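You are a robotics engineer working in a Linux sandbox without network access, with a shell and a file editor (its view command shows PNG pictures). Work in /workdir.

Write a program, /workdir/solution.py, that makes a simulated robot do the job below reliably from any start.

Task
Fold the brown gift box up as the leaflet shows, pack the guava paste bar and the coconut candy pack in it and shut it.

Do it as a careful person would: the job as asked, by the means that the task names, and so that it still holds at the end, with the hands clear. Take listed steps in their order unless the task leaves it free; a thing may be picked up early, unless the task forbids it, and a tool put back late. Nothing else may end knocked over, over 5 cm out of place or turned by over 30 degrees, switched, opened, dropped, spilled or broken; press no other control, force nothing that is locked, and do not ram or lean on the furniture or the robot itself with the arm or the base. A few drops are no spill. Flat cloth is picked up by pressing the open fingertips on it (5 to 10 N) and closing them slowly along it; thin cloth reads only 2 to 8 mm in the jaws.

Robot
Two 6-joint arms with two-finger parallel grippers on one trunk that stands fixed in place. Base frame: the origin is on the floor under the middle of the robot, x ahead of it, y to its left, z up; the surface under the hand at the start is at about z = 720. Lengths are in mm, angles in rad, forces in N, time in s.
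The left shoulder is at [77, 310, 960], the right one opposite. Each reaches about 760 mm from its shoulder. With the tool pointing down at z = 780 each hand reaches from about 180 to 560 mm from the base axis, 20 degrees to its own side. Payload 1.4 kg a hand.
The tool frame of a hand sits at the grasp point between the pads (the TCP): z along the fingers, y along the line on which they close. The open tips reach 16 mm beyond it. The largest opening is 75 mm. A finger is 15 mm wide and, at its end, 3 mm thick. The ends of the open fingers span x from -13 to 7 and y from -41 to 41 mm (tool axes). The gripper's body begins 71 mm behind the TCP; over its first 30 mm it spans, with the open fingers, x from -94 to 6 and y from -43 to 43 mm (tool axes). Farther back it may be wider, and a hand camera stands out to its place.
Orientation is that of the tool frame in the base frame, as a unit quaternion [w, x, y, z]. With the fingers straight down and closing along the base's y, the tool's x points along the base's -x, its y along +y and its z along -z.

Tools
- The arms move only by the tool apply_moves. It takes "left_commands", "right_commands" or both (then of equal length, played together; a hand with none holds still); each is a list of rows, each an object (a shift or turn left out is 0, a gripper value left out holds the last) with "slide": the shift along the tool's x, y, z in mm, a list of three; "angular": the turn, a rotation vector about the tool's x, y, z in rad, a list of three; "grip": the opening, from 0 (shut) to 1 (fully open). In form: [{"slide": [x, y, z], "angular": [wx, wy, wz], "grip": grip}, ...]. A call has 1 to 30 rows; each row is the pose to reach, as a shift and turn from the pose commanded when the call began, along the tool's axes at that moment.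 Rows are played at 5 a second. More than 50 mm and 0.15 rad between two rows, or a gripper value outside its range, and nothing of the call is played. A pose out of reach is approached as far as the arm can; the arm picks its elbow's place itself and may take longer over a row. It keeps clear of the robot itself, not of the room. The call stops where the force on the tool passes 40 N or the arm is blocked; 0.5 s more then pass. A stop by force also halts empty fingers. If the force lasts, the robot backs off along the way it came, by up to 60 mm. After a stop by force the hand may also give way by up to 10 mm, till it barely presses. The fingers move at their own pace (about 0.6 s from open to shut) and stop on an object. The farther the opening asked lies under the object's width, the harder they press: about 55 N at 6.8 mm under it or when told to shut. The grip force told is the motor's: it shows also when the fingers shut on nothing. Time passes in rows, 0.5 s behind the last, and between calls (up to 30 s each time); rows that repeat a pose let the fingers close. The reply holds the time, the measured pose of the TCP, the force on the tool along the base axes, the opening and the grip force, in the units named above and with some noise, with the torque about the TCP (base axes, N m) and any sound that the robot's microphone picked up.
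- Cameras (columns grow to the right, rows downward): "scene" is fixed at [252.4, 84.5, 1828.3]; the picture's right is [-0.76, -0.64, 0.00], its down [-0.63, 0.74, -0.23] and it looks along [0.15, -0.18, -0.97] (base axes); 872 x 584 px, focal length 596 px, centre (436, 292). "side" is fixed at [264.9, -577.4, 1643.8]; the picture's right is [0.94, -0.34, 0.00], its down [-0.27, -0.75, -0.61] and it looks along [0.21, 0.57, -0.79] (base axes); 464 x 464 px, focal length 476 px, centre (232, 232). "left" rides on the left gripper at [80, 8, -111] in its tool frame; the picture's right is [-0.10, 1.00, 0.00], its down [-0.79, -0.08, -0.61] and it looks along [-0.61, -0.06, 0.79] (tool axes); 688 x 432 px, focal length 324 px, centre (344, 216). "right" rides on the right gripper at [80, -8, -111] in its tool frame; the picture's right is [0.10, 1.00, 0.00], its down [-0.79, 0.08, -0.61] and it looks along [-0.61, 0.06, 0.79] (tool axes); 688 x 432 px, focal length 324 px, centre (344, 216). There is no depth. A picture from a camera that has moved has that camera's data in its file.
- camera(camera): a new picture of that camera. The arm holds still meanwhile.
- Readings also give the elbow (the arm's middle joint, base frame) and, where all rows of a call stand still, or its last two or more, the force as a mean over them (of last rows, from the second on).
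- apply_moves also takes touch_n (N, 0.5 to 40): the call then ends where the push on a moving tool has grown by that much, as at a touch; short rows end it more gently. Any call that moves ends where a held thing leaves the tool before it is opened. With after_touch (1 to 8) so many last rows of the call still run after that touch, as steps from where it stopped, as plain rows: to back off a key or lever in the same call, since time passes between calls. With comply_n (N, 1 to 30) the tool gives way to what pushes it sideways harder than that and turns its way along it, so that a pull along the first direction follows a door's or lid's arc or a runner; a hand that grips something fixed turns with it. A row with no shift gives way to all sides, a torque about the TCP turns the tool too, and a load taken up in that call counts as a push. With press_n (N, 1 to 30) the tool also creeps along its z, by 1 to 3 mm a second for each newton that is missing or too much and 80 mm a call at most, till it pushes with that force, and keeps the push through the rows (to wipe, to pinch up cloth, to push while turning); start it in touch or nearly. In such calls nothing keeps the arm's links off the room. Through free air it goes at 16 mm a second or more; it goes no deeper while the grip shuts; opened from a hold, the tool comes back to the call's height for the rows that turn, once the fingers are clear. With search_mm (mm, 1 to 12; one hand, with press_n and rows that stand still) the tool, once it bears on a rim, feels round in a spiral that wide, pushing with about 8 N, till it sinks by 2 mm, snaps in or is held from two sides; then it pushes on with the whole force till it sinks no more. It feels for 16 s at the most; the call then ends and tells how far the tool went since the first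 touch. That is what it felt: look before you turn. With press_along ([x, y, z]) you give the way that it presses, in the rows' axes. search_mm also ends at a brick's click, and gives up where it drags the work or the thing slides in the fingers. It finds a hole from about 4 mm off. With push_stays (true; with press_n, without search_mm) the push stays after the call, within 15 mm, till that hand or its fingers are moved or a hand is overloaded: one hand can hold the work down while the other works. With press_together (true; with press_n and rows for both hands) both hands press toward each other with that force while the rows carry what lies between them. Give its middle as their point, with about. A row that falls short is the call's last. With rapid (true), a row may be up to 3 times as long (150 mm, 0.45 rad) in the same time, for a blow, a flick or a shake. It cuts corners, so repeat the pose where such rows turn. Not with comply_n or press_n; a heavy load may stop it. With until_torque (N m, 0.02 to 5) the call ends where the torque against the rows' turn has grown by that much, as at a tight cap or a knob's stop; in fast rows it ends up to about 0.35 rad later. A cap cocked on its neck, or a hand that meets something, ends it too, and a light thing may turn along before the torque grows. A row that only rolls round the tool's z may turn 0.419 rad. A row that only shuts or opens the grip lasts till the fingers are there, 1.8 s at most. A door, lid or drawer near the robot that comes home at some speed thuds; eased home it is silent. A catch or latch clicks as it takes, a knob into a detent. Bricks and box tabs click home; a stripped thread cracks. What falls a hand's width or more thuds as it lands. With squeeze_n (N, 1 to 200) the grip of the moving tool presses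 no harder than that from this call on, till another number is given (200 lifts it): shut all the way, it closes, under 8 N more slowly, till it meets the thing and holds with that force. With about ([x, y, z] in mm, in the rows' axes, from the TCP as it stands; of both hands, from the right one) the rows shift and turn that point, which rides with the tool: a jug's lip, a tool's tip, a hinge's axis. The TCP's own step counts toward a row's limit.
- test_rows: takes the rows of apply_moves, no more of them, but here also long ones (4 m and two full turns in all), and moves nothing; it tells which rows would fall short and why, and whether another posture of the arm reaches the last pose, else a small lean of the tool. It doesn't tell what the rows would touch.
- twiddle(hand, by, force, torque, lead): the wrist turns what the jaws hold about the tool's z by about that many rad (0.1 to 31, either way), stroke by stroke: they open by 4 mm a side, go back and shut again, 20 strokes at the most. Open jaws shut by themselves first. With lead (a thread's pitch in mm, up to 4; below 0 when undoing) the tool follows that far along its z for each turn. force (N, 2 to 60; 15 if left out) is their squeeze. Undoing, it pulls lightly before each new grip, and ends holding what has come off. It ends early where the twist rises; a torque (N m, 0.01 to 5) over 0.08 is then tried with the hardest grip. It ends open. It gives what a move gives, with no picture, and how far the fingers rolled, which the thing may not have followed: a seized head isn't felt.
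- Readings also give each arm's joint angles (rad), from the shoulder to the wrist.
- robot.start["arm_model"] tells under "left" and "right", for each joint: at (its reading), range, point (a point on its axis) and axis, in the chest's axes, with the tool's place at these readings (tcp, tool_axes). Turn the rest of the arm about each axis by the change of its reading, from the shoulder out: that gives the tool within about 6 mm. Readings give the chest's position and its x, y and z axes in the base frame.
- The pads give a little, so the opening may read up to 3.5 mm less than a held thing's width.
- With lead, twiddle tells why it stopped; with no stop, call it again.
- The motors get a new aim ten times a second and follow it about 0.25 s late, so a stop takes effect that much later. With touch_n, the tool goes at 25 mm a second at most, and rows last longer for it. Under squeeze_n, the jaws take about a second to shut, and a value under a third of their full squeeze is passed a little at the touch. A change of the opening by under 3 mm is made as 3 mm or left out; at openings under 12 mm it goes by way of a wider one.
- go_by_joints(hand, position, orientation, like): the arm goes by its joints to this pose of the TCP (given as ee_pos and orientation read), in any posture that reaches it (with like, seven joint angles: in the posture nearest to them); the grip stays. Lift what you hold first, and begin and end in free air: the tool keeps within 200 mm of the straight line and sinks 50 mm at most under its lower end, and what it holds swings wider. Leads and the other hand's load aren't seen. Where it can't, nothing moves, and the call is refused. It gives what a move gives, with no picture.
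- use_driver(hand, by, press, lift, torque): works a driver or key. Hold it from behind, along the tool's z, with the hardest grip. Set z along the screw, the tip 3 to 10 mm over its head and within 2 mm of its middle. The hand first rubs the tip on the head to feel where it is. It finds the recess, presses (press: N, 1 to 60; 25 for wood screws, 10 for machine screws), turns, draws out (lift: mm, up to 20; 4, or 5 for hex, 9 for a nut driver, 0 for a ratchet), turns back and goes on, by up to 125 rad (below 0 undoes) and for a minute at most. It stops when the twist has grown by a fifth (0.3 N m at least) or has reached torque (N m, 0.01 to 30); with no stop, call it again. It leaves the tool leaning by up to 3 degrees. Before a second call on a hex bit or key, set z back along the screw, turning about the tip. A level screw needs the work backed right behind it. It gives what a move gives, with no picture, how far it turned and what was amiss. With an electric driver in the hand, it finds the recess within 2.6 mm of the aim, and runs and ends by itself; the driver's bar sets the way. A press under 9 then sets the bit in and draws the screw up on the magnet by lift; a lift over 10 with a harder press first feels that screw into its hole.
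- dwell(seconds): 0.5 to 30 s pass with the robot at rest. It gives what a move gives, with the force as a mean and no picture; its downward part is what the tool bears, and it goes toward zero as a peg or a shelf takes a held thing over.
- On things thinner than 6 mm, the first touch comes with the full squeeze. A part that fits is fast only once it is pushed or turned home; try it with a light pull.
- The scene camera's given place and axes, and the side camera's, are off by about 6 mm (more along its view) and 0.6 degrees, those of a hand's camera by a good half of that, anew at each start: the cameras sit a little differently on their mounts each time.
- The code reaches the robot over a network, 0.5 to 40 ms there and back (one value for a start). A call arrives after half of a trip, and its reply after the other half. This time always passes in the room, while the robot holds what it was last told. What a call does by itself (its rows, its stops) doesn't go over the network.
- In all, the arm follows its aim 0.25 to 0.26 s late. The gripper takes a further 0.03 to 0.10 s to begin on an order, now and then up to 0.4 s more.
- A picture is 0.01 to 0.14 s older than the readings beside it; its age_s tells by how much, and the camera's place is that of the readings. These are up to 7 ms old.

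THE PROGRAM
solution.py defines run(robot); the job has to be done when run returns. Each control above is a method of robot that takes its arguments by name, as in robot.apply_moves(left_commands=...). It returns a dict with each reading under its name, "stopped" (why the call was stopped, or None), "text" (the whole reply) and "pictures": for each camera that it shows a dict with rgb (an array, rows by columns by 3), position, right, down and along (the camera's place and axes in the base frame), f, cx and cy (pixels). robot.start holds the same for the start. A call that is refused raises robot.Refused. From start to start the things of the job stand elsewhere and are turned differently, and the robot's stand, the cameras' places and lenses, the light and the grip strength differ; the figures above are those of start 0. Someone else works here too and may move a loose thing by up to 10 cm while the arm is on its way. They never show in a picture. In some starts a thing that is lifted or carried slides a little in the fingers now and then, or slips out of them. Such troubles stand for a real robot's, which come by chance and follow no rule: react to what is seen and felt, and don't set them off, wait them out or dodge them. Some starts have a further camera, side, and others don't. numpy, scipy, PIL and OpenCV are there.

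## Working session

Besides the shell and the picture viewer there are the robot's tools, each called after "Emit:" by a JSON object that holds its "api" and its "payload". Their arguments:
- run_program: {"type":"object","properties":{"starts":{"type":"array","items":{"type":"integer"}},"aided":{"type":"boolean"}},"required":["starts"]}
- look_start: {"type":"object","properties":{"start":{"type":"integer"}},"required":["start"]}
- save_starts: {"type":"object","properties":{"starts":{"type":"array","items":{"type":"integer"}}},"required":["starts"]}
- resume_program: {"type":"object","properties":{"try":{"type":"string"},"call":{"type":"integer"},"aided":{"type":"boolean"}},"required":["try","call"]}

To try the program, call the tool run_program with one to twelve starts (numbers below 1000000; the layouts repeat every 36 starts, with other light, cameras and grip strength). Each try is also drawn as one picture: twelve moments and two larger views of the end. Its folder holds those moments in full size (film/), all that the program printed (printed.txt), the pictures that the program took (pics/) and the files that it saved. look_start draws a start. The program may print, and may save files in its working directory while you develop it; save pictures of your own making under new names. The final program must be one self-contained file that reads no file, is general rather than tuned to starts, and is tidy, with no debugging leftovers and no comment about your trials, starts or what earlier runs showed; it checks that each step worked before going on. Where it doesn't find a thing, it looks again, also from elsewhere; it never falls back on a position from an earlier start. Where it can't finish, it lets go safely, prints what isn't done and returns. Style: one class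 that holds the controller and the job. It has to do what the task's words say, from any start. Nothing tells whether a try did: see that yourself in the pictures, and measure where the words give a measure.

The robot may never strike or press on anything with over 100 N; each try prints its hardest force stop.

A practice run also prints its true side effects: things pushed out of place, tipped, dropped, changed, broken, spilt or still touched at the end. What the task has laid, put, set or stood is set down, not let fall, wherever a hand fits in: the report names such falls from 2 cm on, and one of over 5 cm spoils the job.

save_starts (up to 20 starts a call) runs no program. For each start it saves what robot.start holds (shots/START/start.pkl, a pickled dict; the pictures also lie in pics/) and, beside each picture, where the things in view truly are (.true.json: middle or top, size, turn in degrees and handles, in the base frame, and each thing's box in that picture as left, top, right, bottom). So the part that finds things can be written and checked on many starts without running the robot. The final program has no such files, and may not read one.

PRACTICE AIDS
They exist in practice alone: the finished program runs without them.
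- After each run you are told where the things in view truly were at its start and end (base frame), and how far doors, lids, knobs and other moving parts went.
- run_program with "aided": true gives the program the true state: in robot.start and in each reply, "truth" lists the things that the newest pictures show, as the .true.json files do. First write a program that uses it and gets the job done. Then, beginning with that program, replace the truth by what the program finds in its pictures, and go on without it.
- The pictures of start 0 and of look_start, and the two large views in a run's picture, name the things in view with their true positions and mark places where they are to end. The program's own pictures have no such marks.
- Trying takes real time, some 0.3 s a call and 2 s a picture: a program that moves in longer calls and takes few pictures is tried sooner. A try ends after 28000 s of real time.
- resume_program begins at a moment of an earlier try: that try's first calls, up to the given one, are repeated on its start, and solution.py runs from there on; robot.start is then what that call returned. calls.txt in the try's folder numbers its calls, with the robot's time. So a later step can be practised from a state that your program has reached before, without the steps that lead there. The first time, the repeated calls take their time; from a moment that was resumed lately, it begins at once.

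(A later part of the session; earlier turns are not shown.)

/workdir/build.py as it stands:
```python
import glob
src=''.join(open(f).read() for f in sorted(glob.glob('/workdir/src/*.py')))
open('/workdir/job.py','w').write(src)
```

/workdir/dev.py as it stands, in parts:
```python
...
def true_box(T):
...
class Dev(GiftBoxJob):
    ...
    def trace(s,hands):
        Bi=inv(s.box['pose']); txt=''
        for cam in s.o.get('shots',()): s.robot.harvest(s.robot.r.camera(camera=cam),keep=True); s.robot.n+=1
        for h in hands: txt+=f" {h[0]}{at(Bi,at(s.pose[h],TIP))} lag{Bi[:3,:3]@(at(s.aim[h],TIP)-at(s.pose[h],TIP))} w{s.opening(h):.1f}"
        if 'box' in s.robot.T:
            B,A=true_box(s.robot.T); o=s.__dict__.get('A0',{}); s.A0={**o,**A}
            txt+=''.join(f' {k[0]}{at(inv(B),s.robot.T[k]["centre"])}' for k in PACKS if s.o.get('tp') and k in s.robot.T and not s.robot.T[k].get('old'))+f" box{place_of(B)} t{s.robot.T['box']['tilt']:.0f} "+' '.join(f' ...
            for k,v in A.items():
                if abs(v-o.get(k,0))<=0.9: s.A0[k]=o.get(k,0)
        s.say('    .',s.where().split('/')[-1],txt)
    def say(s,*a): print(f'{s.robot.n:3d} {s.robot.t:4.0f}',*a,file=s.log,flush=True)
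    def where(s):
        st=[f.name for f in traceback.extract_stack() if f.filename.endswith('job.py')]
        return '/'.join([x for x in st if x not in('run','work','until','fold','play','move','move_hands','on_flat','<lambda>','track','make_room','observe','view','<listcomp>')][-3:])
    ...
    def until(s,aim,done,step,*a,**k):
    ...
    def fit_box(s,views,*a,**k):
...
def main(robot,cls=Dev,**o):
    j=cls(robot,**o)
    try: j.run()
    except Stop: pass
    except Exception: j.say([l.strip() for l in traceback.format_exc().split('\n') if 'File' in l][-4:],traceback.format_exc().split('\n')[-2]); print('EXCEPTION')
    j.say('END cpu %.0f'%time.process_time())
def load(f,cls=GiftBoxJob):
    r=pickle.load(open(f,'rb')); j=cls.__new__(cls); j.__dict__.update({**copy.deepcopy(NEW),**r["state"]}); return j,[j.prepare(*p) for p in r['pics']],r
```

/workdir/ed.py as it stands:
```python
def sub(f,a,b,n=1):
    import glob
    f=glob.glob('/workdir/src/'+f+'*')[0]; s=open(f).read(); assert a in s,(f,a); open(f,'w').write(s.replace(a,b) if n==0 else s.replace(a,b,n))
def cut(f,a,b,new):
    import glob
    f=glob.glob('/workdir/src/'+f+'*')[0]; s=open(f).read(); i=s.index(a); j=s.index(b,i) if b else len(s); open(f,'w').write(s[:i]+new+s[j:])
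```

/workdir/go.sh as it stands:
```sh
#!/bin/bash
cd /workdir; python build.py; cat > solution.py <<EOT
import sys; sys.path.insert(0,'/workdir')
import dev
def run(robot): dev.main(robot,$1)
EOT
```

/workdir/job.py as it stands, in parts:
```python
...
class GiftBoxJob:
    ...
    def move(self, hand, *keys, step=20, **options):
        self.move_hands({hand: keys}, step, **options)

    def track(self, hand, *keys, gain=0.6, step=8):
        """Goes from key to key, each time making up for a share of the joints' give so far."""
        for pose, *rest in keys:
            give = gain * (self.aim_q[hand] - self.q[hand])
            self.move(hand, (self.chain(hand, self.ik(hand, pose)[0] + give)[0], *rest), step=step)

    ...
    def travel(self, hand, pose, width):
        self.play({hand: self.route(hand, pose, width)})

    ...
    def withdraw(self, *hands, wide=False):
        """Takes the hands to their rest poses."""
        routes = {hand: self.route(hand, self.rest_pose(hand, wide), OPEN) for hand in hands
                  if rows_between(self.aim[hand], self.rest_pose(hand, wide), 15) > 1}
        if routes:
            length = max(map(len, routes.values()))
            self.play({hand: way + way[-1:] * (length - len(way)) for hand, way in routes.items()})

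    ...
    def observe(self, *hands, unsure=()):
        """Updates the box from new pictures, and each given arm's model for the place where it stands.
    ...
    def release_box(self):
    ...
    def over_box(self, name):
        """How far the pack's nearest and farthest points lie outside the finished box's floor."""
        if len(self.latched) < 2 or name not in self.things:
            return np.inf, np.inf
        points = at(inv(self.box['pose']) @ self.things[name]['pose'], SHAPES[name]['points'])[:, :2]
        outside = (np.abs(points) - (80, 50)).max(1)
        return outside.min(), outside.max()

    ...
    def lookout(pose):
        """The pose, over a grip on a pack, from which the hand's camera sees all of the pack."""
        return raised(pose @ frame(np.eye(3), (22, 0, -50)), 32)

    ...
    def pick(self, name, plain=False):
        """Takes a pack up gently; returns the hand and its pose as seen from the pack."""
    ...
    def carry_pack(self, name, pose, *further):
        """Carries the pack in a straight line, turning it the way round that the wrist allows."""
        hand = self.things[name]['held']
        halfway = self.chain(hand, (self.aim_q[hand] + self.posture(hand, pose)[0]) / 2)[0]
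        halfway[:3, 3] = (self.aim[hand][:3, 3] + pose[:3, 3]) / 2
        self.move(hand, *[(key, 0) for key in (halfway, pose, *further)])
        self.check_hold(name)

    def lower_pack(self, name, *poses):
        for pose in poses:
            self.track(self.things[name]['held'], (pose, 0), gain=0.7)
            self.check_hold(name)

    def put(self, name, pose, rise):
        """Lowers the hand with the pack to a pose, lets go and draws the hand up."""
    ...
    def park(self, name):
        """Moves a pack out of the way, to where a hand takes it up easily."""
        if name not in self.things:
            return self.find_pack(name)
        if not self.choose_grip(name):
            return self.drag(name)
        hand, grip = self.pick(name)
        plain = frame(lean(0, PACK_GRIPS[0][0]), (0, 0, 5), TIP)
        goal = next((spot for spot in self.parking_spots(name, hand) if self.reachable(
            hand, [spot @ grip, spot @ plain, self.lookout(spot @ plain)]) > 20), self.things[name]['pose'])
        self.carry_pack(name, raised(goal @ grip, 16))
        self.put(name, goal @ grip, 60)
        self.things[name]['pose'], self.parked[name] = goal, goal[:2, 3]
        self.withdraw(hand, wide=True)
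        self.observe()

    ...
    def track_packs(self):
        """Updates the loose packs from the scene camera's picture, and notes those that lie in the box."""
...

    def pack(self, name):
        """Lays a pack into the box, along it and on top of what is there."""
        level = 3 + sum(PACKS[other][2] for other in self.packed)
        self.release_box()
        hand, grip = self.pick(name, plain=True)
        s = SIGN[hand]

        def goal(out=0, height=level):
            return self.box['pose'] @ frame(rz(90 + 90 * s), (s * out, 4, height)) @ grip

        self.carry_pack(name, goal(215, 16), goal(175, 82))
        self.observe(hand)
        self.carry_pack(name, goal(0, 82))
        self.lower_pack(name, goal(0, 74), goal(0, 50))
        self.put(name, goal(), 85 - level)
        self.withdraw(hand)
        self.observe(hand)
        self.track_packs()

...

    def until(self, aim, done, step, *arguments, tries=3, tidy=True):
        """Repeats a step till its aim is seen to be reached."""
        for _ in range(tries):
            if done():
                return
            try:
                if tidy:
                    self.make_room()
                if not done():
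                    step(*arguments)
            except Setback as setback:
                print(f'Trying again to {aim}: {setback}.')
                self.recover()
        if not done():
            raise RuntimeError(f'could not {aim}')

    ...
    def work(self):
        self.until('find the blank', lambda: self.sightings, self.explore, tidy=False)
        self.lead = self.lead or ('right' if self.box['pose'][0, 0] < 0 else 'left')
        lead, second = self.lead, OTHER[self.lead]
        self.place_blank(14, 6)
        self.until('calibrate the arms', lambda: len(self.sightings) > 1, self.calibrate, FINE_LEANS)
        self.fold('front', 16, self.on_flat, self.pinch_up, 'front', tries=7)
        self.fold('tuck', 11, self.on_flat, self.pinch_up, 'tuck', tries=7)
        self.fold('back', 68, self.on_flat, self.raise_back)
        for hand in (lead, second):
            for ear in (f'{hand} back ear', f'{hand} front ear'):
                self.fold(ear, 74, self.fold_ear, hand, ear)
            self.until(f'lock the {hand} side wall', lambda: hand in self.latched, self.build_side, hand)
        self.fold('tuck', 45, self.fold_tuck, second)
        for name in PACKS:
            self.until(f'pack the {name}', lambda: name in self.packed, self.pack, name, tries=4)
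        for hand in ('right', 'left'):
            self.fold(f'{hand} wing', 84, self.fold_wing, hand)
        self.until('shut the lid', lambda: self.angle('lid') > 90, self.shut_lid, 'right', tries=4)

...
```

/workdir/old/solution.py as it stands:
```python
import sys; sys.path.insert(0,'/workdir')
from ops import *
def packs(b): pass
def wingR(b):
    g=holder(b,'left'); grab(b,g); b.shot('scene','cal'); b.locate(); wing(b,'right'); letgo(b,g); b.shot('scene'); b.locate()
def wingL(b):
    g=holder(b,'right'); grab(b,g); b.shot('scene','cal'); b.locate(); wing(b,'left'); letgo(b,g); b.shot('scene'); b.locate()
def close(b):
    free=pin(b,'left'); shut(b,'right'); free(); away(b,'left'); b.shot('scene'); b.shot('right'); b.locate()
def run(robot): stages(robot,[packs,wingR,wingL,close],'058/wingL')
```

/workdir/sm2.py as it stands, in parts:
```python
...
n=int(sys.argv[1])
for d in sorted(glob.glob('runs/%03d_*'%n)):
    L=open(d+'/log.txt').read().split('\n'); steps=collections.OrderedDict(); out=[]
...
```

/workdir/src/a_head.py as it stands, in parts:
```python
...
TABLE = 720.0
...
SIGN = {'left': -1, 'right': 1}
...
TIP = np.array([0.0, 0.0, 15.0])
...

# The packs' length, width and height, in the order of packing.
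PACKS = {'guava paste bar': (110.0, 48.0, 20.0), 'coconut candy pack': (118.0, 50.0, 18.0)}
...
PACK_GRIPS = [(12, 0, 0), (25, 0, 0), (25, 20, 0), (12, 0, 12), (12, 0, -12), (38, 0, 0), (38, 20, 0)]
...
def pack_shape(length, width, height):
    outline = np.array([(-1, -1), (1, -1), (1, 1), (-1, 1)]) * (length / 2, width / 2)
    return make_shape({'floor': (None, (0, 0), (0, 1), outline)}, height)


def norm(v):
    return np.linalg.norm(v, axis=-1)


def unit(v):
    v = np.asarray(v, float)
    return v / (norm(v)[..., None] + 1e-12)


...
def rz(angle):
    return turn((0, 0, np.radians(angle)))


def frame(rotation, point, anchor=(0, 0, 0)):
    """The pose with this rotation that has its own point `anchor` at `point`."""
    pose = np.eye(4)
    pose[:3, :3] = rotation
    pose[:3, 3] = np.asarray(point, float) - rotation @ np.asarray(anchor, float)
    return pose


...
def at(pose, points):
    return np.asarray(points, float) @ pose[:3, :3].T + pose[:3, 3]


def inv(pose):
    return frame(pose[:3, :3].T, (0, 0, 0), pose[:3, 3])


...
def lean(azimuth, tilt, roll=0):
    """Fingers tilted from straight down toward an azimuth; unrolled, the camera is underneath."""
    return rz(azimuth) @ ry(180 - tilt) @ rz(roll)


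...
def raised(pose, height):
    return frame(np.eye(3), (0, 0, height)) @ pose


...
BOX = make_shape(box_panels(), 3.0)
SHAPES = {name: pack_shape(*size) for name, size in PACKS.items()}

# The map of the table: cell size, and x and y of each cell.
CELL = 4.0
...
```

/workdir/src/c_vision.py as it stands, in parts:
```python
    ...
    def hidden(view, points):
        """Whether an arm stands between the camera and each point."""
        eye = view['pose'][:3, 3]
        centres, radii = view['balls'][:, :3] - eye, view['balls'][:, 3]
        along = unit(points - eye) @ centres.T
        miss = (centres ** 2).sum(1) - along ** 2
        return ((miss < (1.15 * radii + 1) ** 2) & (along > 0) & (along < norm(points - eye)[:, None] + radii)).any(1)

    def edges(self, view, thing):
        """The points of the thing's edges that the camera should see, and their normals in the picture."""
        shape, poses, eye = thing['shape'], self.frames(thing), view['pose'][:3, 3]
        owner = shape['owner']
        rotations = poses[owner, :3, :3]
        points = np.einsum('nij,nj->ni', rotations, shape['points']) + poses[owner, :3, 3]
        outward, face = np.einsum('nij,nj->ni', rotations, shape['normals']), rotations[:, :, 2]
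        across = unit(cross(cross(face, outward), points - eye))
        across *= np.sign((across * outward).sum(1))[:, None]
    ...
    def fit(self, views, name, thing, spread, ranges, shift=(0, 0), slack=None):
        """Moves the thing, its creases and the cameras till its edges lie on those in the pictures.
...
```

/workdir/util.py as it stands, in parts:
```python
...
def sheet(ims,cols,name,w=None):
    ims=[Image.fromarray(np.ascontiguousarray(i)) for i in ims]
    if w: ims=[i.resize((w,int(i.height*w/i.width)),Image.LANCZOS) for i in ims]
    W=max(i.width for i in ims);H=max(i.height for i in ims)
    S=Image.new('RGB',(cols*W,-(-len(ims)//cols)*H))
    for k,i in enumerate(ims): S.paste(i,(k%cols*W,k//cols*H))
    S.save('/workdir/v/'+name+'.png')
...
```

```bash
cd /workdir && cat > pics.py <<'EOF'
import sys,glob,numpy as np,cv2,util
from PIL import Image
d=sys.argv[1]; ims=[]
for n in sys.argv[3:]:
    f=glob.glob(f'runs/{d}/pics/{int(n):03d}_*.png')[0]; im=np.array(Image.open(f).convert('RGB').resize((516,330))); cv2.putText(im,f.split('/')[-1][:-4],(5,18),0,.6,(255,255,0),2); ims.append(im)
util.sheet(ims,int(sys.argv[2]),'a')
EOF
python pics.py 100_start165 3 445 457 458 468 469 471 474 486 497 498 508 509
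```

```text
(no output)
```

View /workdir/v/a.png

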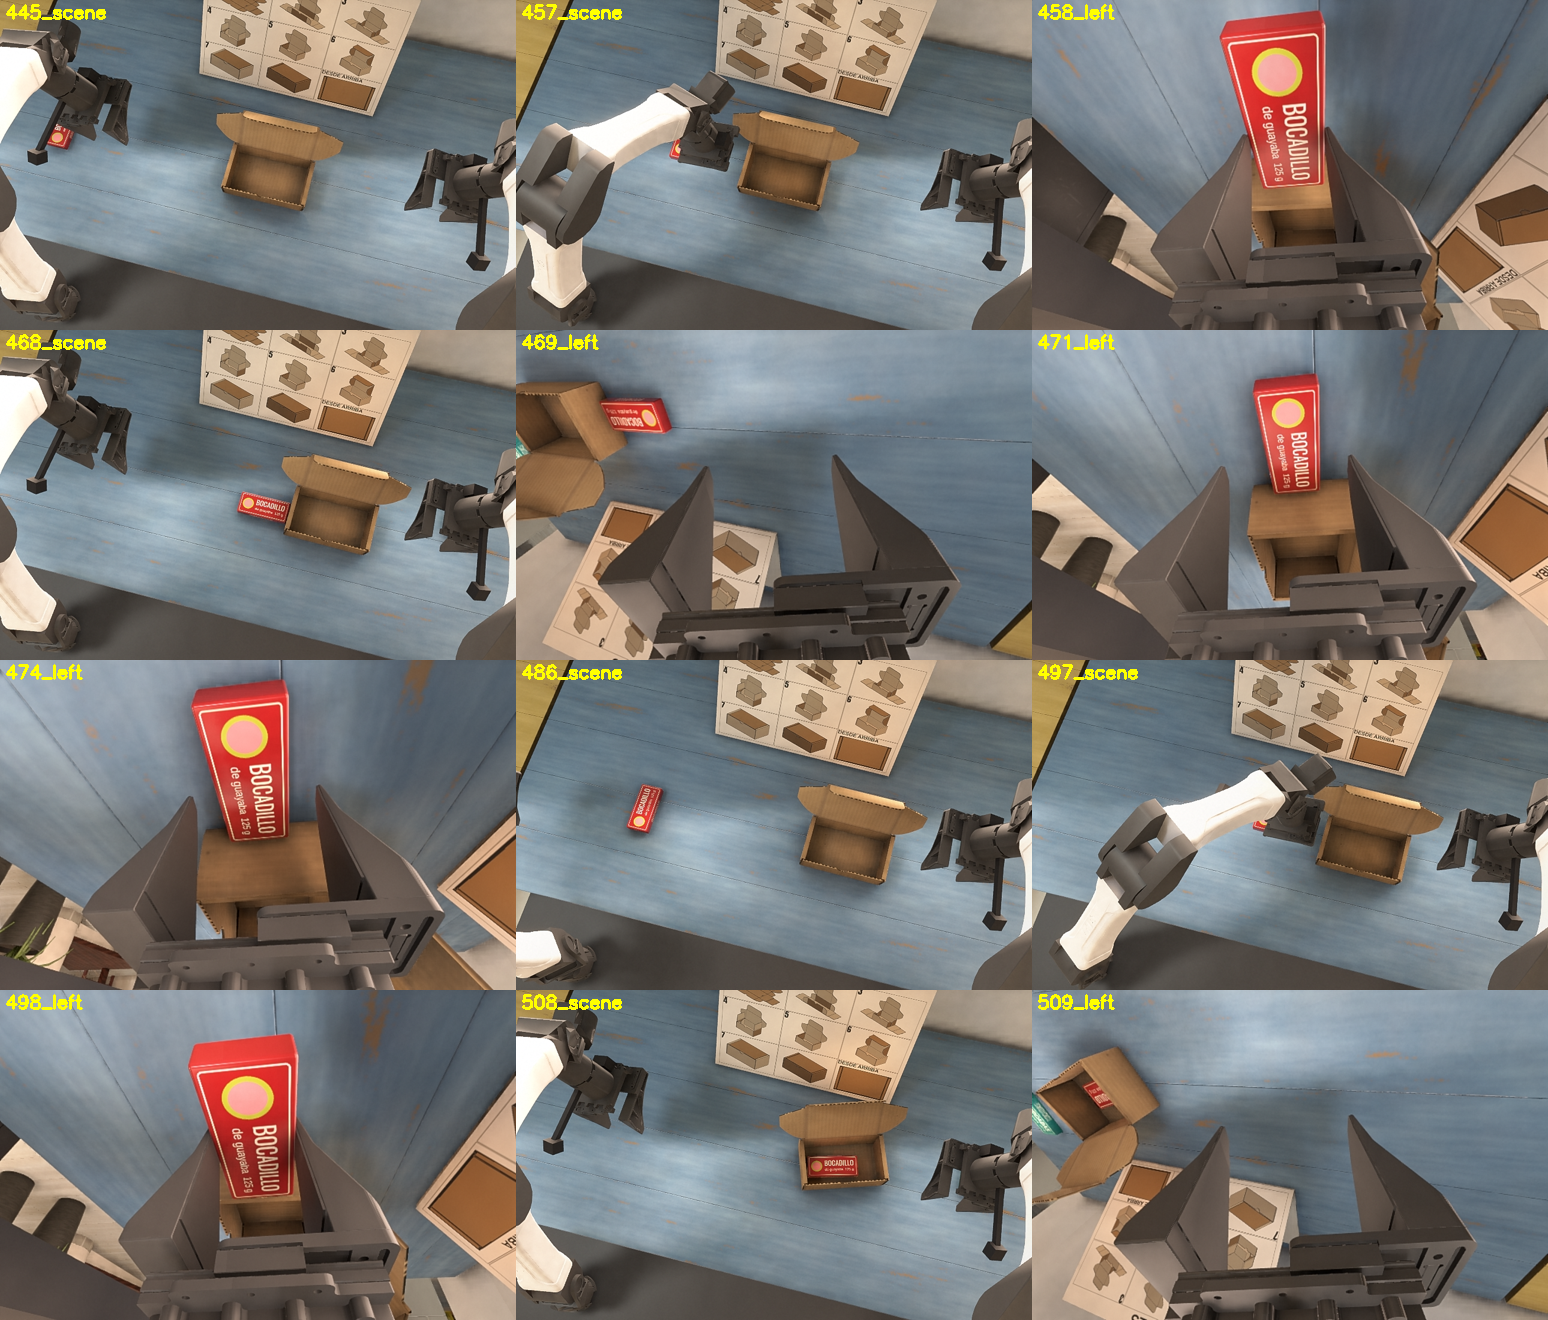

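```bash
cd /workdir && python - <<'EOF'
s=open('dev.py').read()
s=s.replace("""{at(inv(B),s.robot.T[k]["centre"])}' for k in PACKS""","""{at(inv(B),s.robot.T[k]["centre"])}t{s.robot.T[k]["tilt"]:.0f}' for k in PACKS""")
open('dev.py','w').write(s)
EOF
./go.sh "verbose=('pack',),tp=True,shots=('scene',),stop='right wing'"; cat > ends.py <<'EOF'
import sys,glob,numpy as np,cv2,util
from PIL import Image
ims=[]
for d in sorted(glob.glob('runs/%03d_*'%int(sys.argv[1]))):
    a=np.array(Image.open(d+'/film.png').convert('RGB'))[600:,640:]
    f=sorted(glob.glob(d+'/pics/*_left.png'))[-1]; im=np.array(Image.open(f).convert('RGB'))[0:230,0:260]
    f=sorted(glob.glob(d+'/pics/*_right.png'))[-1]; im=np.hstack([im,np.array(Image.open(f).convert('RGB'))[0:230,-260:]])
    im=np.ascontiguousarray(im); cv2.putText(im,d.split('_')[1],(200,220),0,.6,(255,255,0),2); ims.append(im)
util.sheet(ims,3,'a')
EOF
python ends.py 100
```

```text
(no output)
```

View /workdir/v/a.png

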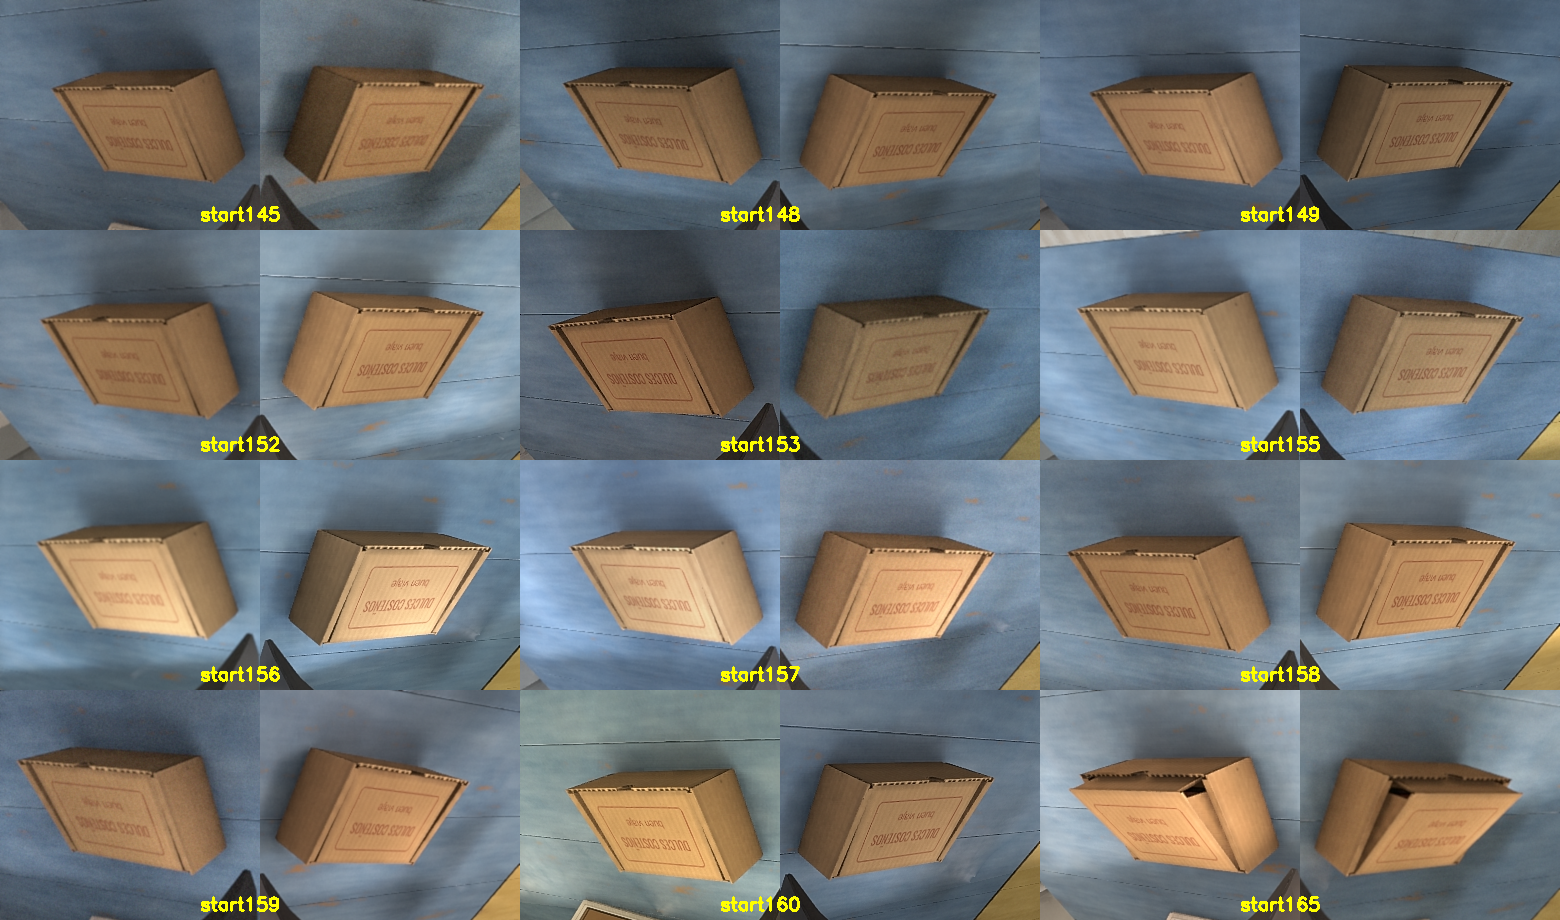

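Emit:
{"api": "run_program", "payload": {"starts": [165], "aided": true}}

```text
start 165: the program ran to its end; ended at 708 s after 493 calls; force stops 0; side effects: none; picture: runs/101_start165/film.png
truly, at the start (base frame, mm): brown gift box middle [387.0, 41.0, 721.0], turned -41.0 degrees; guava paste bar middle [318.0, 367.0, 730.0], turned -14.0 degrees; brown gift box inside top [389.0, 44.0, 723.0], turned -41.0 degrees; coconut candy pack middle [508.0, -234.0, 729.0], turned 44.0 degrees; brown gift box front wall middle [332.0, -21.0, 721.0], turned to 0.0 degrees (shut 90.0, open 0.0); brown gift box right front ear middle [413.0, -91.0, 721.0], turned to -0.0 degrees (shut 90.0, open 0.0); brown gift box left front ear middle [252.0, 51.0, 721.0], turned to -0.0 degrees (shut 90.0, open 0.0); brown gift box right outer wall middle [477.0, -38.0, 721.0], turned to -0.0 degrees (shut 90.0, open 0.0); brown gift box right wall top middle [503.0, -61.0, 721.0], turned to -0.0 degrees (shut 90.0, open 0.0); brown gift box right inner wall middle [528.0, -84.0, 721.0], turned to -0.0 degrees (shut 90.0, open 0.0); brown gift box left outer wall middle [297.0, 121.0, 721.0], turned to -0.0 degrees (shut 90.0, open 0.0); brown gift box left back ear middle [360.0, 173.0, 721.0], turned to 0.0 degrees (shut 90.0, open 0.0); brown gift box back wall middle [442.0, 104.0, 721.0], turned to -0.0 degrees (shut 90.0, open 0.0); brown gift box left inner wall middle [245.0, 166.0, 721.0], turned to -0.0 degrees (shut 90.0, open 0.0); brown gift box left wall top middle [270.0, 144.0, 721.0], turned to -0.0 degrees (shut 90.0, open 0.0); brown gift box right back ear middle [521.0, 31.0, 721.0], turned to 0.0 degrees (shut 90.0, open 0.0)
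truly, at the end (base frame, mm): brown gift box middle [433.0, 5.0, 721.0], turned -88.0 degrees; guava paste bar middle [437.0, 3.0, 733.0], turned -88.0 degrees; brown gift box inside top [437.0, 5.0, 723.0], turned -88.0 degrees; coconut candy pack middle [438.0, 7.0, 752.0], turned 92.0 degrees; brown gift box left lid wing middle [505.0, 107.0, 829.0], turned to 0.0 degrees (shut 90.0, open 0.0); brown gift box right lid wing middle [512.0, -93.0, 828.0], turned to -1.3 degrees (shut 90.0, open 0.0); brown gift box left wall top middle [430.0, 90.0, 784.0], turned to 94.7 degrees (shut 90.0, open 0.0); brown gift box right wall top middle [436.0, -80.0, 784.0], turned to 94.8 degrees (shut 90.0, open 0.0); brown gift box left outer wall middle [430.0, 94.0, 753.0], turned to 89.6 degrees (shut 90.0, open 0.0); brown gift box left front ear middle [401.0, 89.0, 752.0], turned to 89.4 degrees (shut 90.0, open 0.0); brown gift box right front ear middle [406.0, -81.0, 752.0], turned to 89.4 degrees (shut 90.0, open 0.0); brown gift box right outer wall middle [436.0, -83.0, 753.0], turned to 89.6 degrees (shut 90.0, open 0.0); brown gift box left inner wall middle [430.0, 87.0, 753.0], turned to 84.6 degrees (shut 90.0, open 0.0); brown gift box right inner wall middle [435.0, -76.0, 753.0], turned to 84.6 degrees (shut 90.0, open 0.0); brown gift box left back ear middle [460.0, 91.0, 752.0], turned to 89.4 degrees (shut 90.0, open 0.0); brown gift box right back ear middle [465.0, -79.0, 752.0], turned to 89.4 degrees (shut 90.0, open 0.0)
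truly, parts that move: brown gift box front wall turns from 90 (shut) to 0 (open) degrees: 0 at the start, 0 to 90 on the way, 89.3 at the end; brown gift box right front ear turns from 90 (shut) to 0 (open) degrees: -0 at the start, -0 to 156.1 on the way, 89.4 at the end; brown gift box left front ear turns from 90 (shut) to 0 (open) degrees: -0 at the start, -0 to 150.7 on the way, 89.4 at the end; brown gift box right outer wall turns from 90 (shut) to 0 (open) degrees: -0 at the start, -0 to 90.4 on the way, 89.6 at the end; brown gift box right wall top turns from 90 (shut) to 0 (open) degrees: -0 at the start, -0.1 to 99.5 on the way, 94.8 at the end; brown gift box right inner wall turns from 90 (shut) to 0 (open) degrees: -0 at the start, -0 to 110.2 on the way, 84.6 at the end; brown gift box left outer wall turns from 90 (shut) to 0 (open) degrees: -0 at the start, -0 to 90.4 on the way, 89.6 at the end; brown gift box left back ear turns from 90 (shut) to 0 (open) degrees: 0 at the start, -75.1 to 150.3 on the way, 89.4 at the end
```

```bash
cd /workdir && sed -n '/## pack the guava/,$p' runs/101_start165/log.txt | sed 's/ [LR][a-z]*=[-0-9]*\(([-+0-9]*)\)\?//g' | cut -c1-190 | head -80
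```

```text
412  640 ## pack the guava paste bar cpu 28
417  647   obs pack/release_box [427.7   3.2 -89.1] l[ 1.4 -1.4  1.3] err[-4.3 -1.3 -0.1]
419  649    pack guava left 0.75 [429.3 482.7  -0.4] err[ 0.3 -3.3 -0.4]
421  651     . hover  l[-484.2    6.    50.2] lag[ 6.5  5.7 -5.6] w74.7 g[-481.7    7.2   10. ]t0 c[413.   74.8   9. ]t0 box[432.2   4.2 -88.8] t0 front=89 back=89 lid=-26 tuck=62
423  652     . hover  l[-481.2    7.3   33.4] lag[ 5.9  5.3 -5.9] w74.7 g[-481.7    7.2   10. ]t0 c[413.   74.8   9. ]t0 box[432.2   4.2 -88.8] t0 
424  652    pack guava left 0.72 [429.8 482.3  -0.4] err[ 0.8 -3.7 -0.4]
426  653     . pick  l[-481.8    8.5   14.4] lag[ 6.8  4.3 -5.6] w74.7 g[-481.7    7.2   10. ]t0 c[413.   74.8   9. ]t0 box[432.2   4.2 -88.8] t0 
428  654     . pick  l[-481.4    7.5    7.1] lag[ 7.   4.7 -6.1] w74.7 g[-481.7    7.2   10. ]t0 c[413.   74.8   9. ]t0 box[432.2   4.2 -88.8] t0
430  656     . pick  l[-481.3    6.2    5.9] lag[ 7.   5.7 -5. ] w47.9 g[-482.7    7.3   10. ]t0 c[413.   74.8   9. ]t0 box[432.2   4.2 -88.8] t0 
432  657     . carry_pack  l[-482.1    0.8   18.9] lag[2.8 8.5 2. ] w46.7 g[-482.8    2.3   23. ]t1 c[413.   74.8   9. ]t0 box[432.2   4.2 -88.8] t0 
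434  662     . carry_pack  l[-180.9   -4.2   78.5] lag[5.9 8.  8.4] w46.7 g[-180.8   -3.1   82. ]t2 c[413.2  73.9   9. ]t0 box[432.4   4.3 -88.6] t0
436  662   obs pack [427.8   3.  -89.1] l[ 1.1 -0.3 -0.2] err[-4.5 -1.3 -0.5] front=89 back=89 lid=-26 tuck=62(-3)
438  664     . carry_pack  l[-5.9 -1.7 78.8] lag[5.7 5.6 8.1] w46.7 g[-4.8 -1.1 79. ]t2 c[413.   74.8   9. ]t0 box[432.2   4.2 -88.8] t0 
440  665     . lower_pack  l[-1.9  3.1 76.1] lag[5.8 4.7 8.7] w46.7 g[-0.7  3.8 76. ]t0 c[413.   74.8   9. ]t0 box[432.2   4.2 -88.8] t0 
442  666     . lower_pack  l[-0.8  3.1 53.5] lag[4.9 4.3 7.4] w46.7 g[ 0.3  3.7 54. ]t0 c[413.   74.8   9. ]t0 box[432.2   4.2 -88.8] t0 
444  668     . lower_pack  l[ 1.4  6.3 22.4] lag[2.1 0.7 0.7] w46.7 g[ 2.4  6.7 22. ]t1 c[413.   74.8   9. ]t0 box[432.2   4.2 -88.8] t3 
446  669     . lower_pack  l[ 0.3  5.5 15. ] lag[ 1.  -1.2 -4.7] w46.7 g[ 1.7  5.5 15. ]t1 c[413.7  71.8   9. ]t0 box[432.5   4.5 -88.4] t1 
448  670     . lower_pack  l[ 0.4  5.7 12.5] lag[-0.  -2.8 -7.9] w46.7 g[ 2.7  6.4 13. ]t0 c[413.7  71.8   9. ]t0 box[432.5   4.5 -88.4] t0 
450  671     . put  l[ 0.6  5.6 10.1] lag[-0.4 -3.  -5.6] w55.9 g[ 2.7  6.4 15. ]t3 c[413.7  71.8   9. ]t0 box[432.5   4.5 -88.4] t3 
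452  673     . put  l[-4.3 -0.7 77.7] lag[4.4 3.2 8.8] w55.9 g[ 2.4  4.2 13. ]t0 c[414.8  69.7   9. ]t0 box[432.8   5.2 -88.1] t0 
455  677   obs pack [428.5   4.1 -88.5] l[ 0.6 -1.6  1.2] err[-4.5 -0.9 -0.5]
455  677 ck 455
455  677 ## pack the coconut candy pack cpu 29
457  679    pack cocon right 0.77 [ 510.1 -407.6   -0. ] err[-5.9 -0.6 -0. ]
459  680     . hover  r[414.3  72.1  51.4] lag[ 1.  -0.6 -3.4] w75.0 g[ 2.1  3.9 13. ]t0 c[414.6  68.6   9. ]t0 box[433.   5. -88.] t0 tuck=56
461  681     . hover  r[414.   72.5  35.1] lag[ 0.1 -2.2 -6.2] w75.0 g[ 2.1  3.9 13. ]t0 c[414.6  68.6   9. ]t0 box[433.   5. -88.] t0 
462  681    pack cocon right 0.65 [ 510.  -408.9   -3.2] err[-6.  -1.9 -3.2]
464  682     . pick  r[413.7  70.5  13.5] lag[-0.2 -1.5 -4.9] w75.0 g[ 2.1  3.9 13. ]t0 c[414.6  68.6   9. ]t0 box[433.   5. -88.] t0 
466  684     . pick  r[413.6  72.    6.8] lag[-0.2 -2.4 -5.2] w75.0 g[ 2.1  3.9 13. ]t0 c[414.6  68.6   9. ]t0 box[433.   5. -88.] t0 
468  687     . pick  r[413.   70.8   3.4] lag[ 0.3 -1.4 -2. ] w49.8 g[ 2.1  3.9 13. ]t0 c[415.6  68.5   9. ]t0 box[433.   5. -88.] t0 
470  688     . carry_pack  r[411.8  68.2  17.4] lag[1.7 2.6 3.5] w49.8 g[ 2.1  3.9 13. ]t0 c[415.5  65.5  22. ]t1 box[433.   5. -88.] t0 
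472  693     . carry_pack  r[174.1   2.8  83. ] lag[1.  1.  3.9] w49.8 g[ 2.5  4.3 13. ]t0 c[176.5   2.3  87. ]t1 box[432.7   5.3 -88. ] t0 
474  693   obs pack [428.6   4.1 -88.3] r[-0.7 -0.3  1.2] err[-4.  -1.3 -0.3] front=89 back=89 lid=-27 tuck=56(-3)
476  696     . carry_pack  r[-1.4  1.8 85.7] lag[1.5 2.  1.2] w49.8 g[ 2.4  4.2 13. ]t0 c[-0.6  3.3 91. ]t1 box[432.8   5.2 -88.1] t0 
478  697     . lower_pack  r[-1.   2.3 80.2] lag[ 2.3  2.9 -0.4] w49.8 g[ 2.4  4.2 13. ]t0 c[-0.6  3.3 85. ]t1 box[432.8   5.2 -88.1] t0 
480  698     . lower_pack  r[ 1.   2.8 54.7] lag[0.9 2.9 0. ] w49.8 g[ 2.4  4.2 13. ]t0 c[ 0.4  3.2 59. ]t0 box[432.8   5.2 -88.1] t0 
482  699     . lower_pack  r[ 0.7  3.3 37.1] lag[0.1 2.5 0.9] w49.8 g[ 2.4  4.2 13. ]t0 c[ 0.4  4.2 42. ]t1 box[432.8   5.2 -88.1] t0 
484  700     . lower_pack  r[-1.7  5.7 32.6] lag[ 1.9 -0.2 -2. ] w49.8 g[ 2.4  4.2 13. ]t0 c[-1.6  5.3 37. ]t0 box[432.8   5.2 -88.1] t0 lid=-28
486  701     . lower_pack  r[-2.8  5.3 29.8] lag[ 4.3 -1.7 -3.3] w49.8 g[ 2.4  4.2 13. ]t0 c[-2.5  6.3 35. ]t0 box[432.8   5.2 -88.1] t0 
488  702     . put  r[-2.1  6.  28.4] lag[ 3.8 -2.6 -1.9] w58.7 g[ 2.4  4.2 13. ]t0 c[-2.5  7.3 32. ]t0 box[432.8   5.2 -88.1] t0 
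490  704     . put  r[ 1.2  0.9 83. ] lag[0.7 2.3 5.4] w58.7 g[ 2.4  4.2 13. ]t0 c[-1.6  5.3 32. ]t0 box[432.8   5.2 -88.1] t0 lid=-27 tuck=62
493  708   obs pack [428.7   4.  -88.4] r[-3.1 -1.1  2.4] err[-4.3 -1.  -0.4]
493  708 ck 493
493  708 END cpu 31
```

```bash
cd /workdir && cat > e.py <<'EOF'
from ed import *
cut('c','''        """Whether an arm stands between the camera and each point."""''','    def edges(','''        """Whether an arm, or a wall of the box that the view looks into, hides each point."""
        eye = view['pose'][:3, 3]
        centres, radii = view['balls'][:, :3] - eye, view['balls'][:, 3]
        along = unit(points - eye) @ centres.T
        miss = (centres ** 2).sum(1) - along ** 2
        between = (along > 0) & (along < norm(points - eye)[:, None] + radii)
        hidden = ((miss < (1.15 * radii + 1) ** 2) & between).any(1)
        if 'into' in view:
            passing = eye + (points - eye) * (TABLE + RIM - eye[2]) / (points - eye)[:, 2:]
            hidden |= (np.abs(at(inv(view['into']), passing)[:, :2]) > np.subtract(MOUTH, 4)).any(1)
        return hidden

''')
sub('a',"# The packs' length,","# The finished box: its walls' height, and half the length and width of its mouth.\nRIM, MOUTH = 66.0, (80.0, 50.0)\n# The packs' length,")
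sub('g',"(np.abs(points) - (80, 50)).max(1)","(np.abs(points) - MOUTH).max(1)")
cut('g','    def pack(self, name):',None,'''    def level_of(self, name):
        """The height on which a pack lies in the box."""
        return 3 + sum(PACKS[other][2] for other in itertools.takewhile(lambda other: other != name, self.packed))

    def over_floor(self, hand, along, across, height):
        """The hand's pose with a pack at this place in the box's frame."""
        return self.box['pose'] @ frame(rz(90 + 90 * SIGN[hand]), (along, across, height)) @ PLAIN_GRIP

    def pack(self, name):
        """Lays a pack into the box, along it and on top of what is there."""
        level, high = self.level_of(name), RIM + 34
        self.release_box()
        hand, _ = self.pick(name, plain=True)
        s = SIGN[hand]
        self.carry_pack(name, self.over_floor(hand, 220 * s, 1, 16), self.over_floor(hand, 185 * s, 1, high))
        self.observe(hand)
        self.carry_pack(name, self.over_floor(hand, 0, 1, high))
        self.lower_pack(name, *[self.over_floor(hand, 0, 1, height) for height in (high - 8, RIM + 12, 50)])
        self.put(name, self.over_floor(hand, 0, 1, level), 85 - level)
        self.withdraw(hand)
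        self.observe(hand)
        self.track_packs()

    def off_centre(self, name):
        """How far along and across the box the scene camera sees the topmost pack lie from the middle."""
        view, best = {**self.scene, 'into': self.box['pose']}, (20, np.zeros(2))
        for spot in itertools.product((0, -15, 15), (0, -14, 14), [self.level_of(name)]):
            pack = dict(shape=SHAPES[name], pose=self.box['pose'] @ frame(np.eye(3), spot), angles={})
            pack, [(*_, support)] = self.fit([view], name, pack, {}, (5, 4, 3, 3), (10, 6))
            if support > best[0]:
                best = support, at(inv(self.box['pose']), pack['pose'][:3, 3])[:2]
        return best[1]

    def centre_pack(self, name):
        """Shifts the topmost pack to the box's middle, so that the lid's wings find room at its ends."""
        along, across = self.off_centre(name)
        hand, level, width = 'left' if along < 0 else 'right', self.level_of(name), PACKS[name][1] + 14
        across = np.clip(across, -8, 8)
        self.release_box()
        self.travel(hand, self.over_floor(hand, along, across, 95), width)
        self.track(hand, *[(self.over_floor(hand, along, across, height), width)
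                           for height in (80, 50, level + 10, level + 2)], gain=0.7)
        self.move(hand, (self.aim[hand], 0, 7), squeeze_n=12)
        self.track(hand, *[(self.over_floor(hand, 0, 1, level + height), 0, 2) for height in (4, 2)], gain=0.7)
        self.move(hand, (self.aim[hand], width - 5, 4))
        self.move(hand, (raised(self.aim[hand], 85 - level), width - 5), squeeze_n=200)
        self.withdraw(hand)
        self.observe(hand)
''')
sub('g',"        plain = frame(lean(0, PACK_GRIPS[0][0]), (0, 0, 5), TIP)\n","")
sub('g',"[spot @ grip, spot @ plain, self.lookout(spot @ plain)]) > 20), self.things[name]['pose'])","[spot @ grip, spot @ PLAIN_GRIP, self.lookout(spot @ PLAIN_GRIP)]) > 20),\n            self.things[name]['pose'])")
sub('a',"SHAPES = {name: pack_shape(*size) for name, size in PACKS.items()}\n","SHAPES = {name: pack_shape(*size) for name, size in PACKS.items()}\nPLAIN_GRIP = frame(lean(0, PACK_GRIPS[0][0]), (0, 0, 5), TIP)\n")
EOF
python e.py && python build.py && cat > t17.py <<'EOF'
from dev import *
for d in sorted(glob.glob('runs/096_*'))+sorted(glob.glob('runs/086_*'))+glob.glob('runs/101_*'):
    txt=''
    for f in sorted(glob.glob(d+'/rec/obs*.pkl')):
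        if int(f[-7:-4])<380: continue
        r=pickle.load(open(f,'rb'))
        if r['where']!='pack' or any(t.get('held') for t in r['state']['things'].values()): continue
        j,v,r=load(f); j.fit_box(v,()); j.scene=v[0]
        name=[n for n in PACKS if n not in j.packed][0]; j.packed.append(name)
        t=time.time(); o=j.off_centre(name); B,_=true_box(r['T']); tr=at(inv(B),r['T'][name]['centre'])
        txt+=f' | {name[0]} {o} true {tr}'
    print(d[5:],txt)
print(time.time()-t)
EOF
python t17.py
```

```text
096_start101  | g [2.3 3.8] true [ 2.5  3.5 13. ] | c [1.8 5.3] true [ 2.5  5.5 32. ]
096_start102  | g [4.  8.4] true [ 4.3  4.8 13. ] | c [-3.4  8.3] true [-1.8  3.1 32. ]
096_start72  | g [1.5 2.9] true [ 1.9  3.  13. ] | c [1.9 3.2] true [ 1.9  4.  32. ]
096_start74  | g [2.9 2.5] true [ 3.1  2.4 13. ] | c [-2.3  4.9] true [-1.8  5.6 32. ]
096_start78  | g [-0.2  4.1] true [ 0.2  6.5 13. ] | c [-6.2  2.8] true [-5.8  4.7 32. ]
096_start79 
096_start82  | g [2.7 9.3] true [ 2.7  5.4 13. ] | c [-3.2  5.2] true [-2.3  4.6 32. ]
096_start89  | g [5.7 4.1] true [ 5.6  4.4 13. ] | c [-3.8  5.3] true [-3.4  5.1 32. ]
096_start90  | g [2.4 6.5] true [ 1.6  6.  13. ] | c [-2.2  4.4] true [-2.4  5.  32. ]
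096_start91  | g [1.3 9. ] true [ 1.3  5.5 13. ] | c [-4.   3.5] true [-3.7  4.4 32. ]
096_start96  | g [0.6 6.4] true [ 0.6  5.5 13. ] | c [-5.2  1.7] true [-4.5  2.6 32. ]
096_start98  | g [3.  6.2] true [ 3.5  4.5 13. ] | c [-3.3  6.3] true [-3.5  5.5 32. ]
086_start39  | g [2.3 4.1] true [ 2.1  2.9 13. ] | c [-0.5  5.7] true [-0.8  4.5 32. ]
086_start56  | g [5.3 3.5] true [ 5.6  2.9 13. ] | c [-2.3  5. ] true [-2.5  4.  32. ]
086_start58  | g [0.4 4.8] true [ 0.  6. 13.] | c [1.4 5.5] true [ 1.   5.5 32. ]
086_start59  | g [1.8 5.5] true [ 0.1  3.  13. ] | c [-2.6  4.8] true [-2.9  3.1 32. ]
086_start61 
086_start63  | g [3.2 2.9] true [ 4.   2.6 13. ] | c [1.2 9.2] true [ 0.9  3.5 32. ]
086_start64  | g [5.9 4.6] true [ 1.6  3.  13. ] | c [-0.5  3.4] true [-2.4  4.  32. ]
086_start66 
086_start68  | g [4.1 6.1] true [ 3.5  6.  13. ] | c [1.9 7.5] true [ 1.5  7.  32. ]
086_start69  | g [6.3 9.2] true [ 6.5  4.  13. ] | c [-4.3  9.2] true [-3.5  4.5 32. ]
086_start70  | g [0.5 1.4] true [ 0.9  2.5 13. ] | c [-2.5  7.1] true [-2.2  5.9 32. ]
086_start71  | g [4.4 3.4] true [ 6.6  2.3 13. ] | c [-1.3  3.5] true [ 1.6  3.4 32. ]
101_start165  | g [1.6 3.8] true [ 2.1  3.9 13. ] | c [-2.5  4.8] true [-1.8  5.1 32. ]
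0.027932405471801758
```

```bash
cd /workdir && cat > e.py <<'EOF'
from ed import *
sub('g',"""        self.lower_pack(name, *[self.over_floor(hand, 0, 1, height) for height in (high - 8, RIM + 12, 50)])
        self.put(name, self.over_floor(hand, 0, 1, level), 85 - level)
""","""        self.lower_pack(name, *[self.over_floor(hand, 2 * s, 1, height) for height in (high - 8, RIM + 12, 50)])
        self.put(name, self.over_floor(hand, 2 * s, 1, level), 85 - level)
""")
sub('g','''    def centre_pack(self, name):
        """Shifts the topmost pack to the box's middle, so that the lid's wings find room at its ends."""
''','''    def centred(self, name):
        """Whether the lid's wings and its tuck flap find room beside the topmost pack."""
        along, across = self.off_centre(name)
        return abs(along) + PACKS[name][0] / 2 < 66 and -9 < across < 17

    def centre_pack(self, name):
        """Shifts the topmost pack to the box's middle."""
''')
sub('h',"    def until(self, aim, done, step, *arguments, tries=3, tidy=True):\n        \"\"\"Repeats a step till its aim is seen to be reached.\"\"\"","    def until(self, aim, done, step, *arguments, tries=3, tidy=True, vital=True):\n        \"\"\"Repeats a step till its aim is seen to be reached; tidy: the packs are moved aside first.\"\"\"")
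sub('h',"        if not done():\n            raise RuntimeError","        if vital and not done():\n            raise RuntimeError")
sub('h',"self.pack, name, tries=4)\n","self.pack, name, tries=4)\n            self.until(f'centre the {name}', lambda: self.centred(name), self.centre_pack, name, vital=False)\n")
EOF
python e.py && python build.py && cat > x2.py <<'EOF'
from dev import *
class X(Dev):
    def over_floor(s,hand,along,across,height):
        if traceback.extract_stack()[-2].name in('pack','<listcomp>') and 'centre_pack' not in s.where() and abs(along)<5:
            d=s.o['off'][len(s.packed)]; along+=d[0]; across+=d[1]
        return super().over_floor(hand,along,across,height)
    def off_centre(s,name):
        o=super().off_centre(name); s.say('   off',name[0],o,at(inv(true_box(s.robot.T)[0]),s.robot.T[name]['centre'])); return o
EOF
cat > solution.py <<'EOF'
import sys; sys.path.insert(0,'/workdir')
import dev,x2
def run(robot): dev.main(robot,x2.X,resume=101,off=[(-19,0),(-14,-6)],verbose=('centre_pack',),tp=True,shots=('scene',))
EOF
```

```text
(no output)
```

Emit:
{"api": "resume_program", "payload": {"try": "101_start165", "call": 412, "aided": true}}

```text
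start 165: the program ran to its end; ended at 945 s after 251 calls; force stops 0; side effects: none; picture: runs/102_start165/film.png
truly, at the start (base frame, mm): brown gift box middle [387.0, 41.0, 721.0], turned -41.0 degrees; guava paste bar middle [318.0, 367.0, 730.0], turned -14.0 degrees; brown gift box inside top [389.0, 44.0, 723.0], turned -41.0 degrees; coconut candy pack middle [508.0, -234.0, 729.0], turned 44.0 degrees; brown gift box front wall middle [332.0, -21.0, 721.0], turned to 0.0 degrees (shut 90.0, open 0.0); brown gift box right front ear middle [413.0, -91.0, 721.0], turned to -0.0 degrees (shut 90.0, open 0.0); brown gift box left front ear middle [252.0, 51.0, 721.0], turned to -0.0 degrees (shut 90.0, open 0.0); brown gift box right outer wall middle [477.0, -38.0, 721.0], turned to -0.0 degrees (shut 90.0, open 0.0); brown gift box right wall top middle [503.0, -61.0, 721.0], turned to -0.0 degrees (shut 90.0, open 0.0); brown gift box right inner wall middle [528.0, -84.0, 721.0], turned to -0.0 degrees (shut 90.0, open 0.0); brown gift box left outer wall middle [297.0, 121.0, 721.0], turned to -0.0 degrees (shut 90.0, open 0.0); brown gift box left back ear middle [360.0, 173.0, 721.0], turned to 0.0 degrees (shut 90.0, open 0.0); brown gift box back wall middle [442.0, 104.0, 721.0], turned to -0.0 degrees (shut 90.0, open 0.0); brown gift box left inner wall middle [245.0, 166.0, 721.0], turned to -0.0 degrees (shut 90.0, open 0.0); brown gift box left wall top middle [270.0, 144.0, 721.0], turned to -0.0 degrees (shut 90.0, open 0.0); brown gift box right back ear middle [521.0, 31.0, 721.0], turned to 0.0 degrees (shut 90.0, open 0.0)
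truly, at the end (base frame, mm): brown gift box middle [417.0, 2.0, 721.0], turned -90.0 degrees; guava paste bar middle [416.0, 20.0, 733.0], turned -88.0 degrees; brown gift box inside top [421.0, 2.0, 723.0], turned -90.0 degrees; coconut candy pack middle [421.0, 6.0, 752.0], turned 91.0 degrees; brown gift box left wall top middle [417.0, 87.0, 784.0], turned to 94.6 degrees (shut 90.0, open 0.0); brown gift box right wall top middle [417.0, -83.0, 784.0], turned to 94.6 degrees (shut 90.0, open 0.0); brown gift box left outer wall middle [417.0, 91.0, 753.0], turned to 89.6 degrees (shut 90.0, open 0.0); brown gift box left front ear middle [388.0, 87.0, 752.0], turned to 89.4 degrees (shut 90.0, open 0.0); brown gift box right outer wall middle [417.0, -86.0, 753.0], turned to 89.6 degrees (shut 90.0, open 0.0); brown gift box right front ear middle [388.0, -83.0, 752.0], turned to 89.4 degrees (shut 90.0, open 0.0); brown gift box left inner wall middle [417.0, 83.0, 753.0], turned to 84.7 degrees (shut 90.0, open 0.0); brown gift box right inner wall middle [417.0, -79.0, 753.0], turned to 84.7 degrees (shut 90.0, open 0.0); brown gift box left lid wing middle [418.0, 78.0, 759.0], turned to 92.8 degrees (shut 90.0, open 0.0); brown gift box right lid wing middle [419.0, -73.0, 759.0], turned to 95.2 degrees (shut 90.0, open 0.0); brown gift box left back ear middle [445.0, 87.0, 751.0], turned to 89.5 degrees (shut 90.0, open 0.0); brown gift box right back ear middle [445.0, -83.0, 751.0], turned to 89.5 degrees (shut 90.0, open 0.0)
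truly, parts that move: brown gift box front wall turns from 90 (shut) to 0 (open) degrees: 0 at the start, 0 to 91.2 on the way, 89.2 at the end; brown gift box right front ear turns from 90 (shut) to 0 (open) degrees: -0 at the start, -0 to 156.1 on the way, 89.4 at the end; brown gift box left front ear turns from 90 (shut) to 0 (open) degrees: -0 at the start, -0 to 150.7 on the way, 89.4 at the end; brown gift box right outer wall turns from 90 (shut) to 0 (open) degrees: -0 at the start, -0 to 90.4 on the way, 89.6 at the end; brown gift box right wall top turns from 90 (shut) to 0 (open) degrees: -0 at the start, -0.1 to 99.5 on the way, 94.6 at the end; brown gift box right inner wall turns from 90 (shut) to 0 (open) degrees: -0 at the start, -0 to 110.2 on the way, 84.7 at the end; brown gift box left outer wall turns from 90 (shut) to 0 (open) degrees: -0 at the start, -0 to 90.4 on the way, 89.6 at the end; brown gift box left back ear turns from 90 (shut) to 0 (open) degrees: 0 at the start, -75.1 to 150.3 on the way, 89.5 at the end
The box is folded, packed and shut.
```

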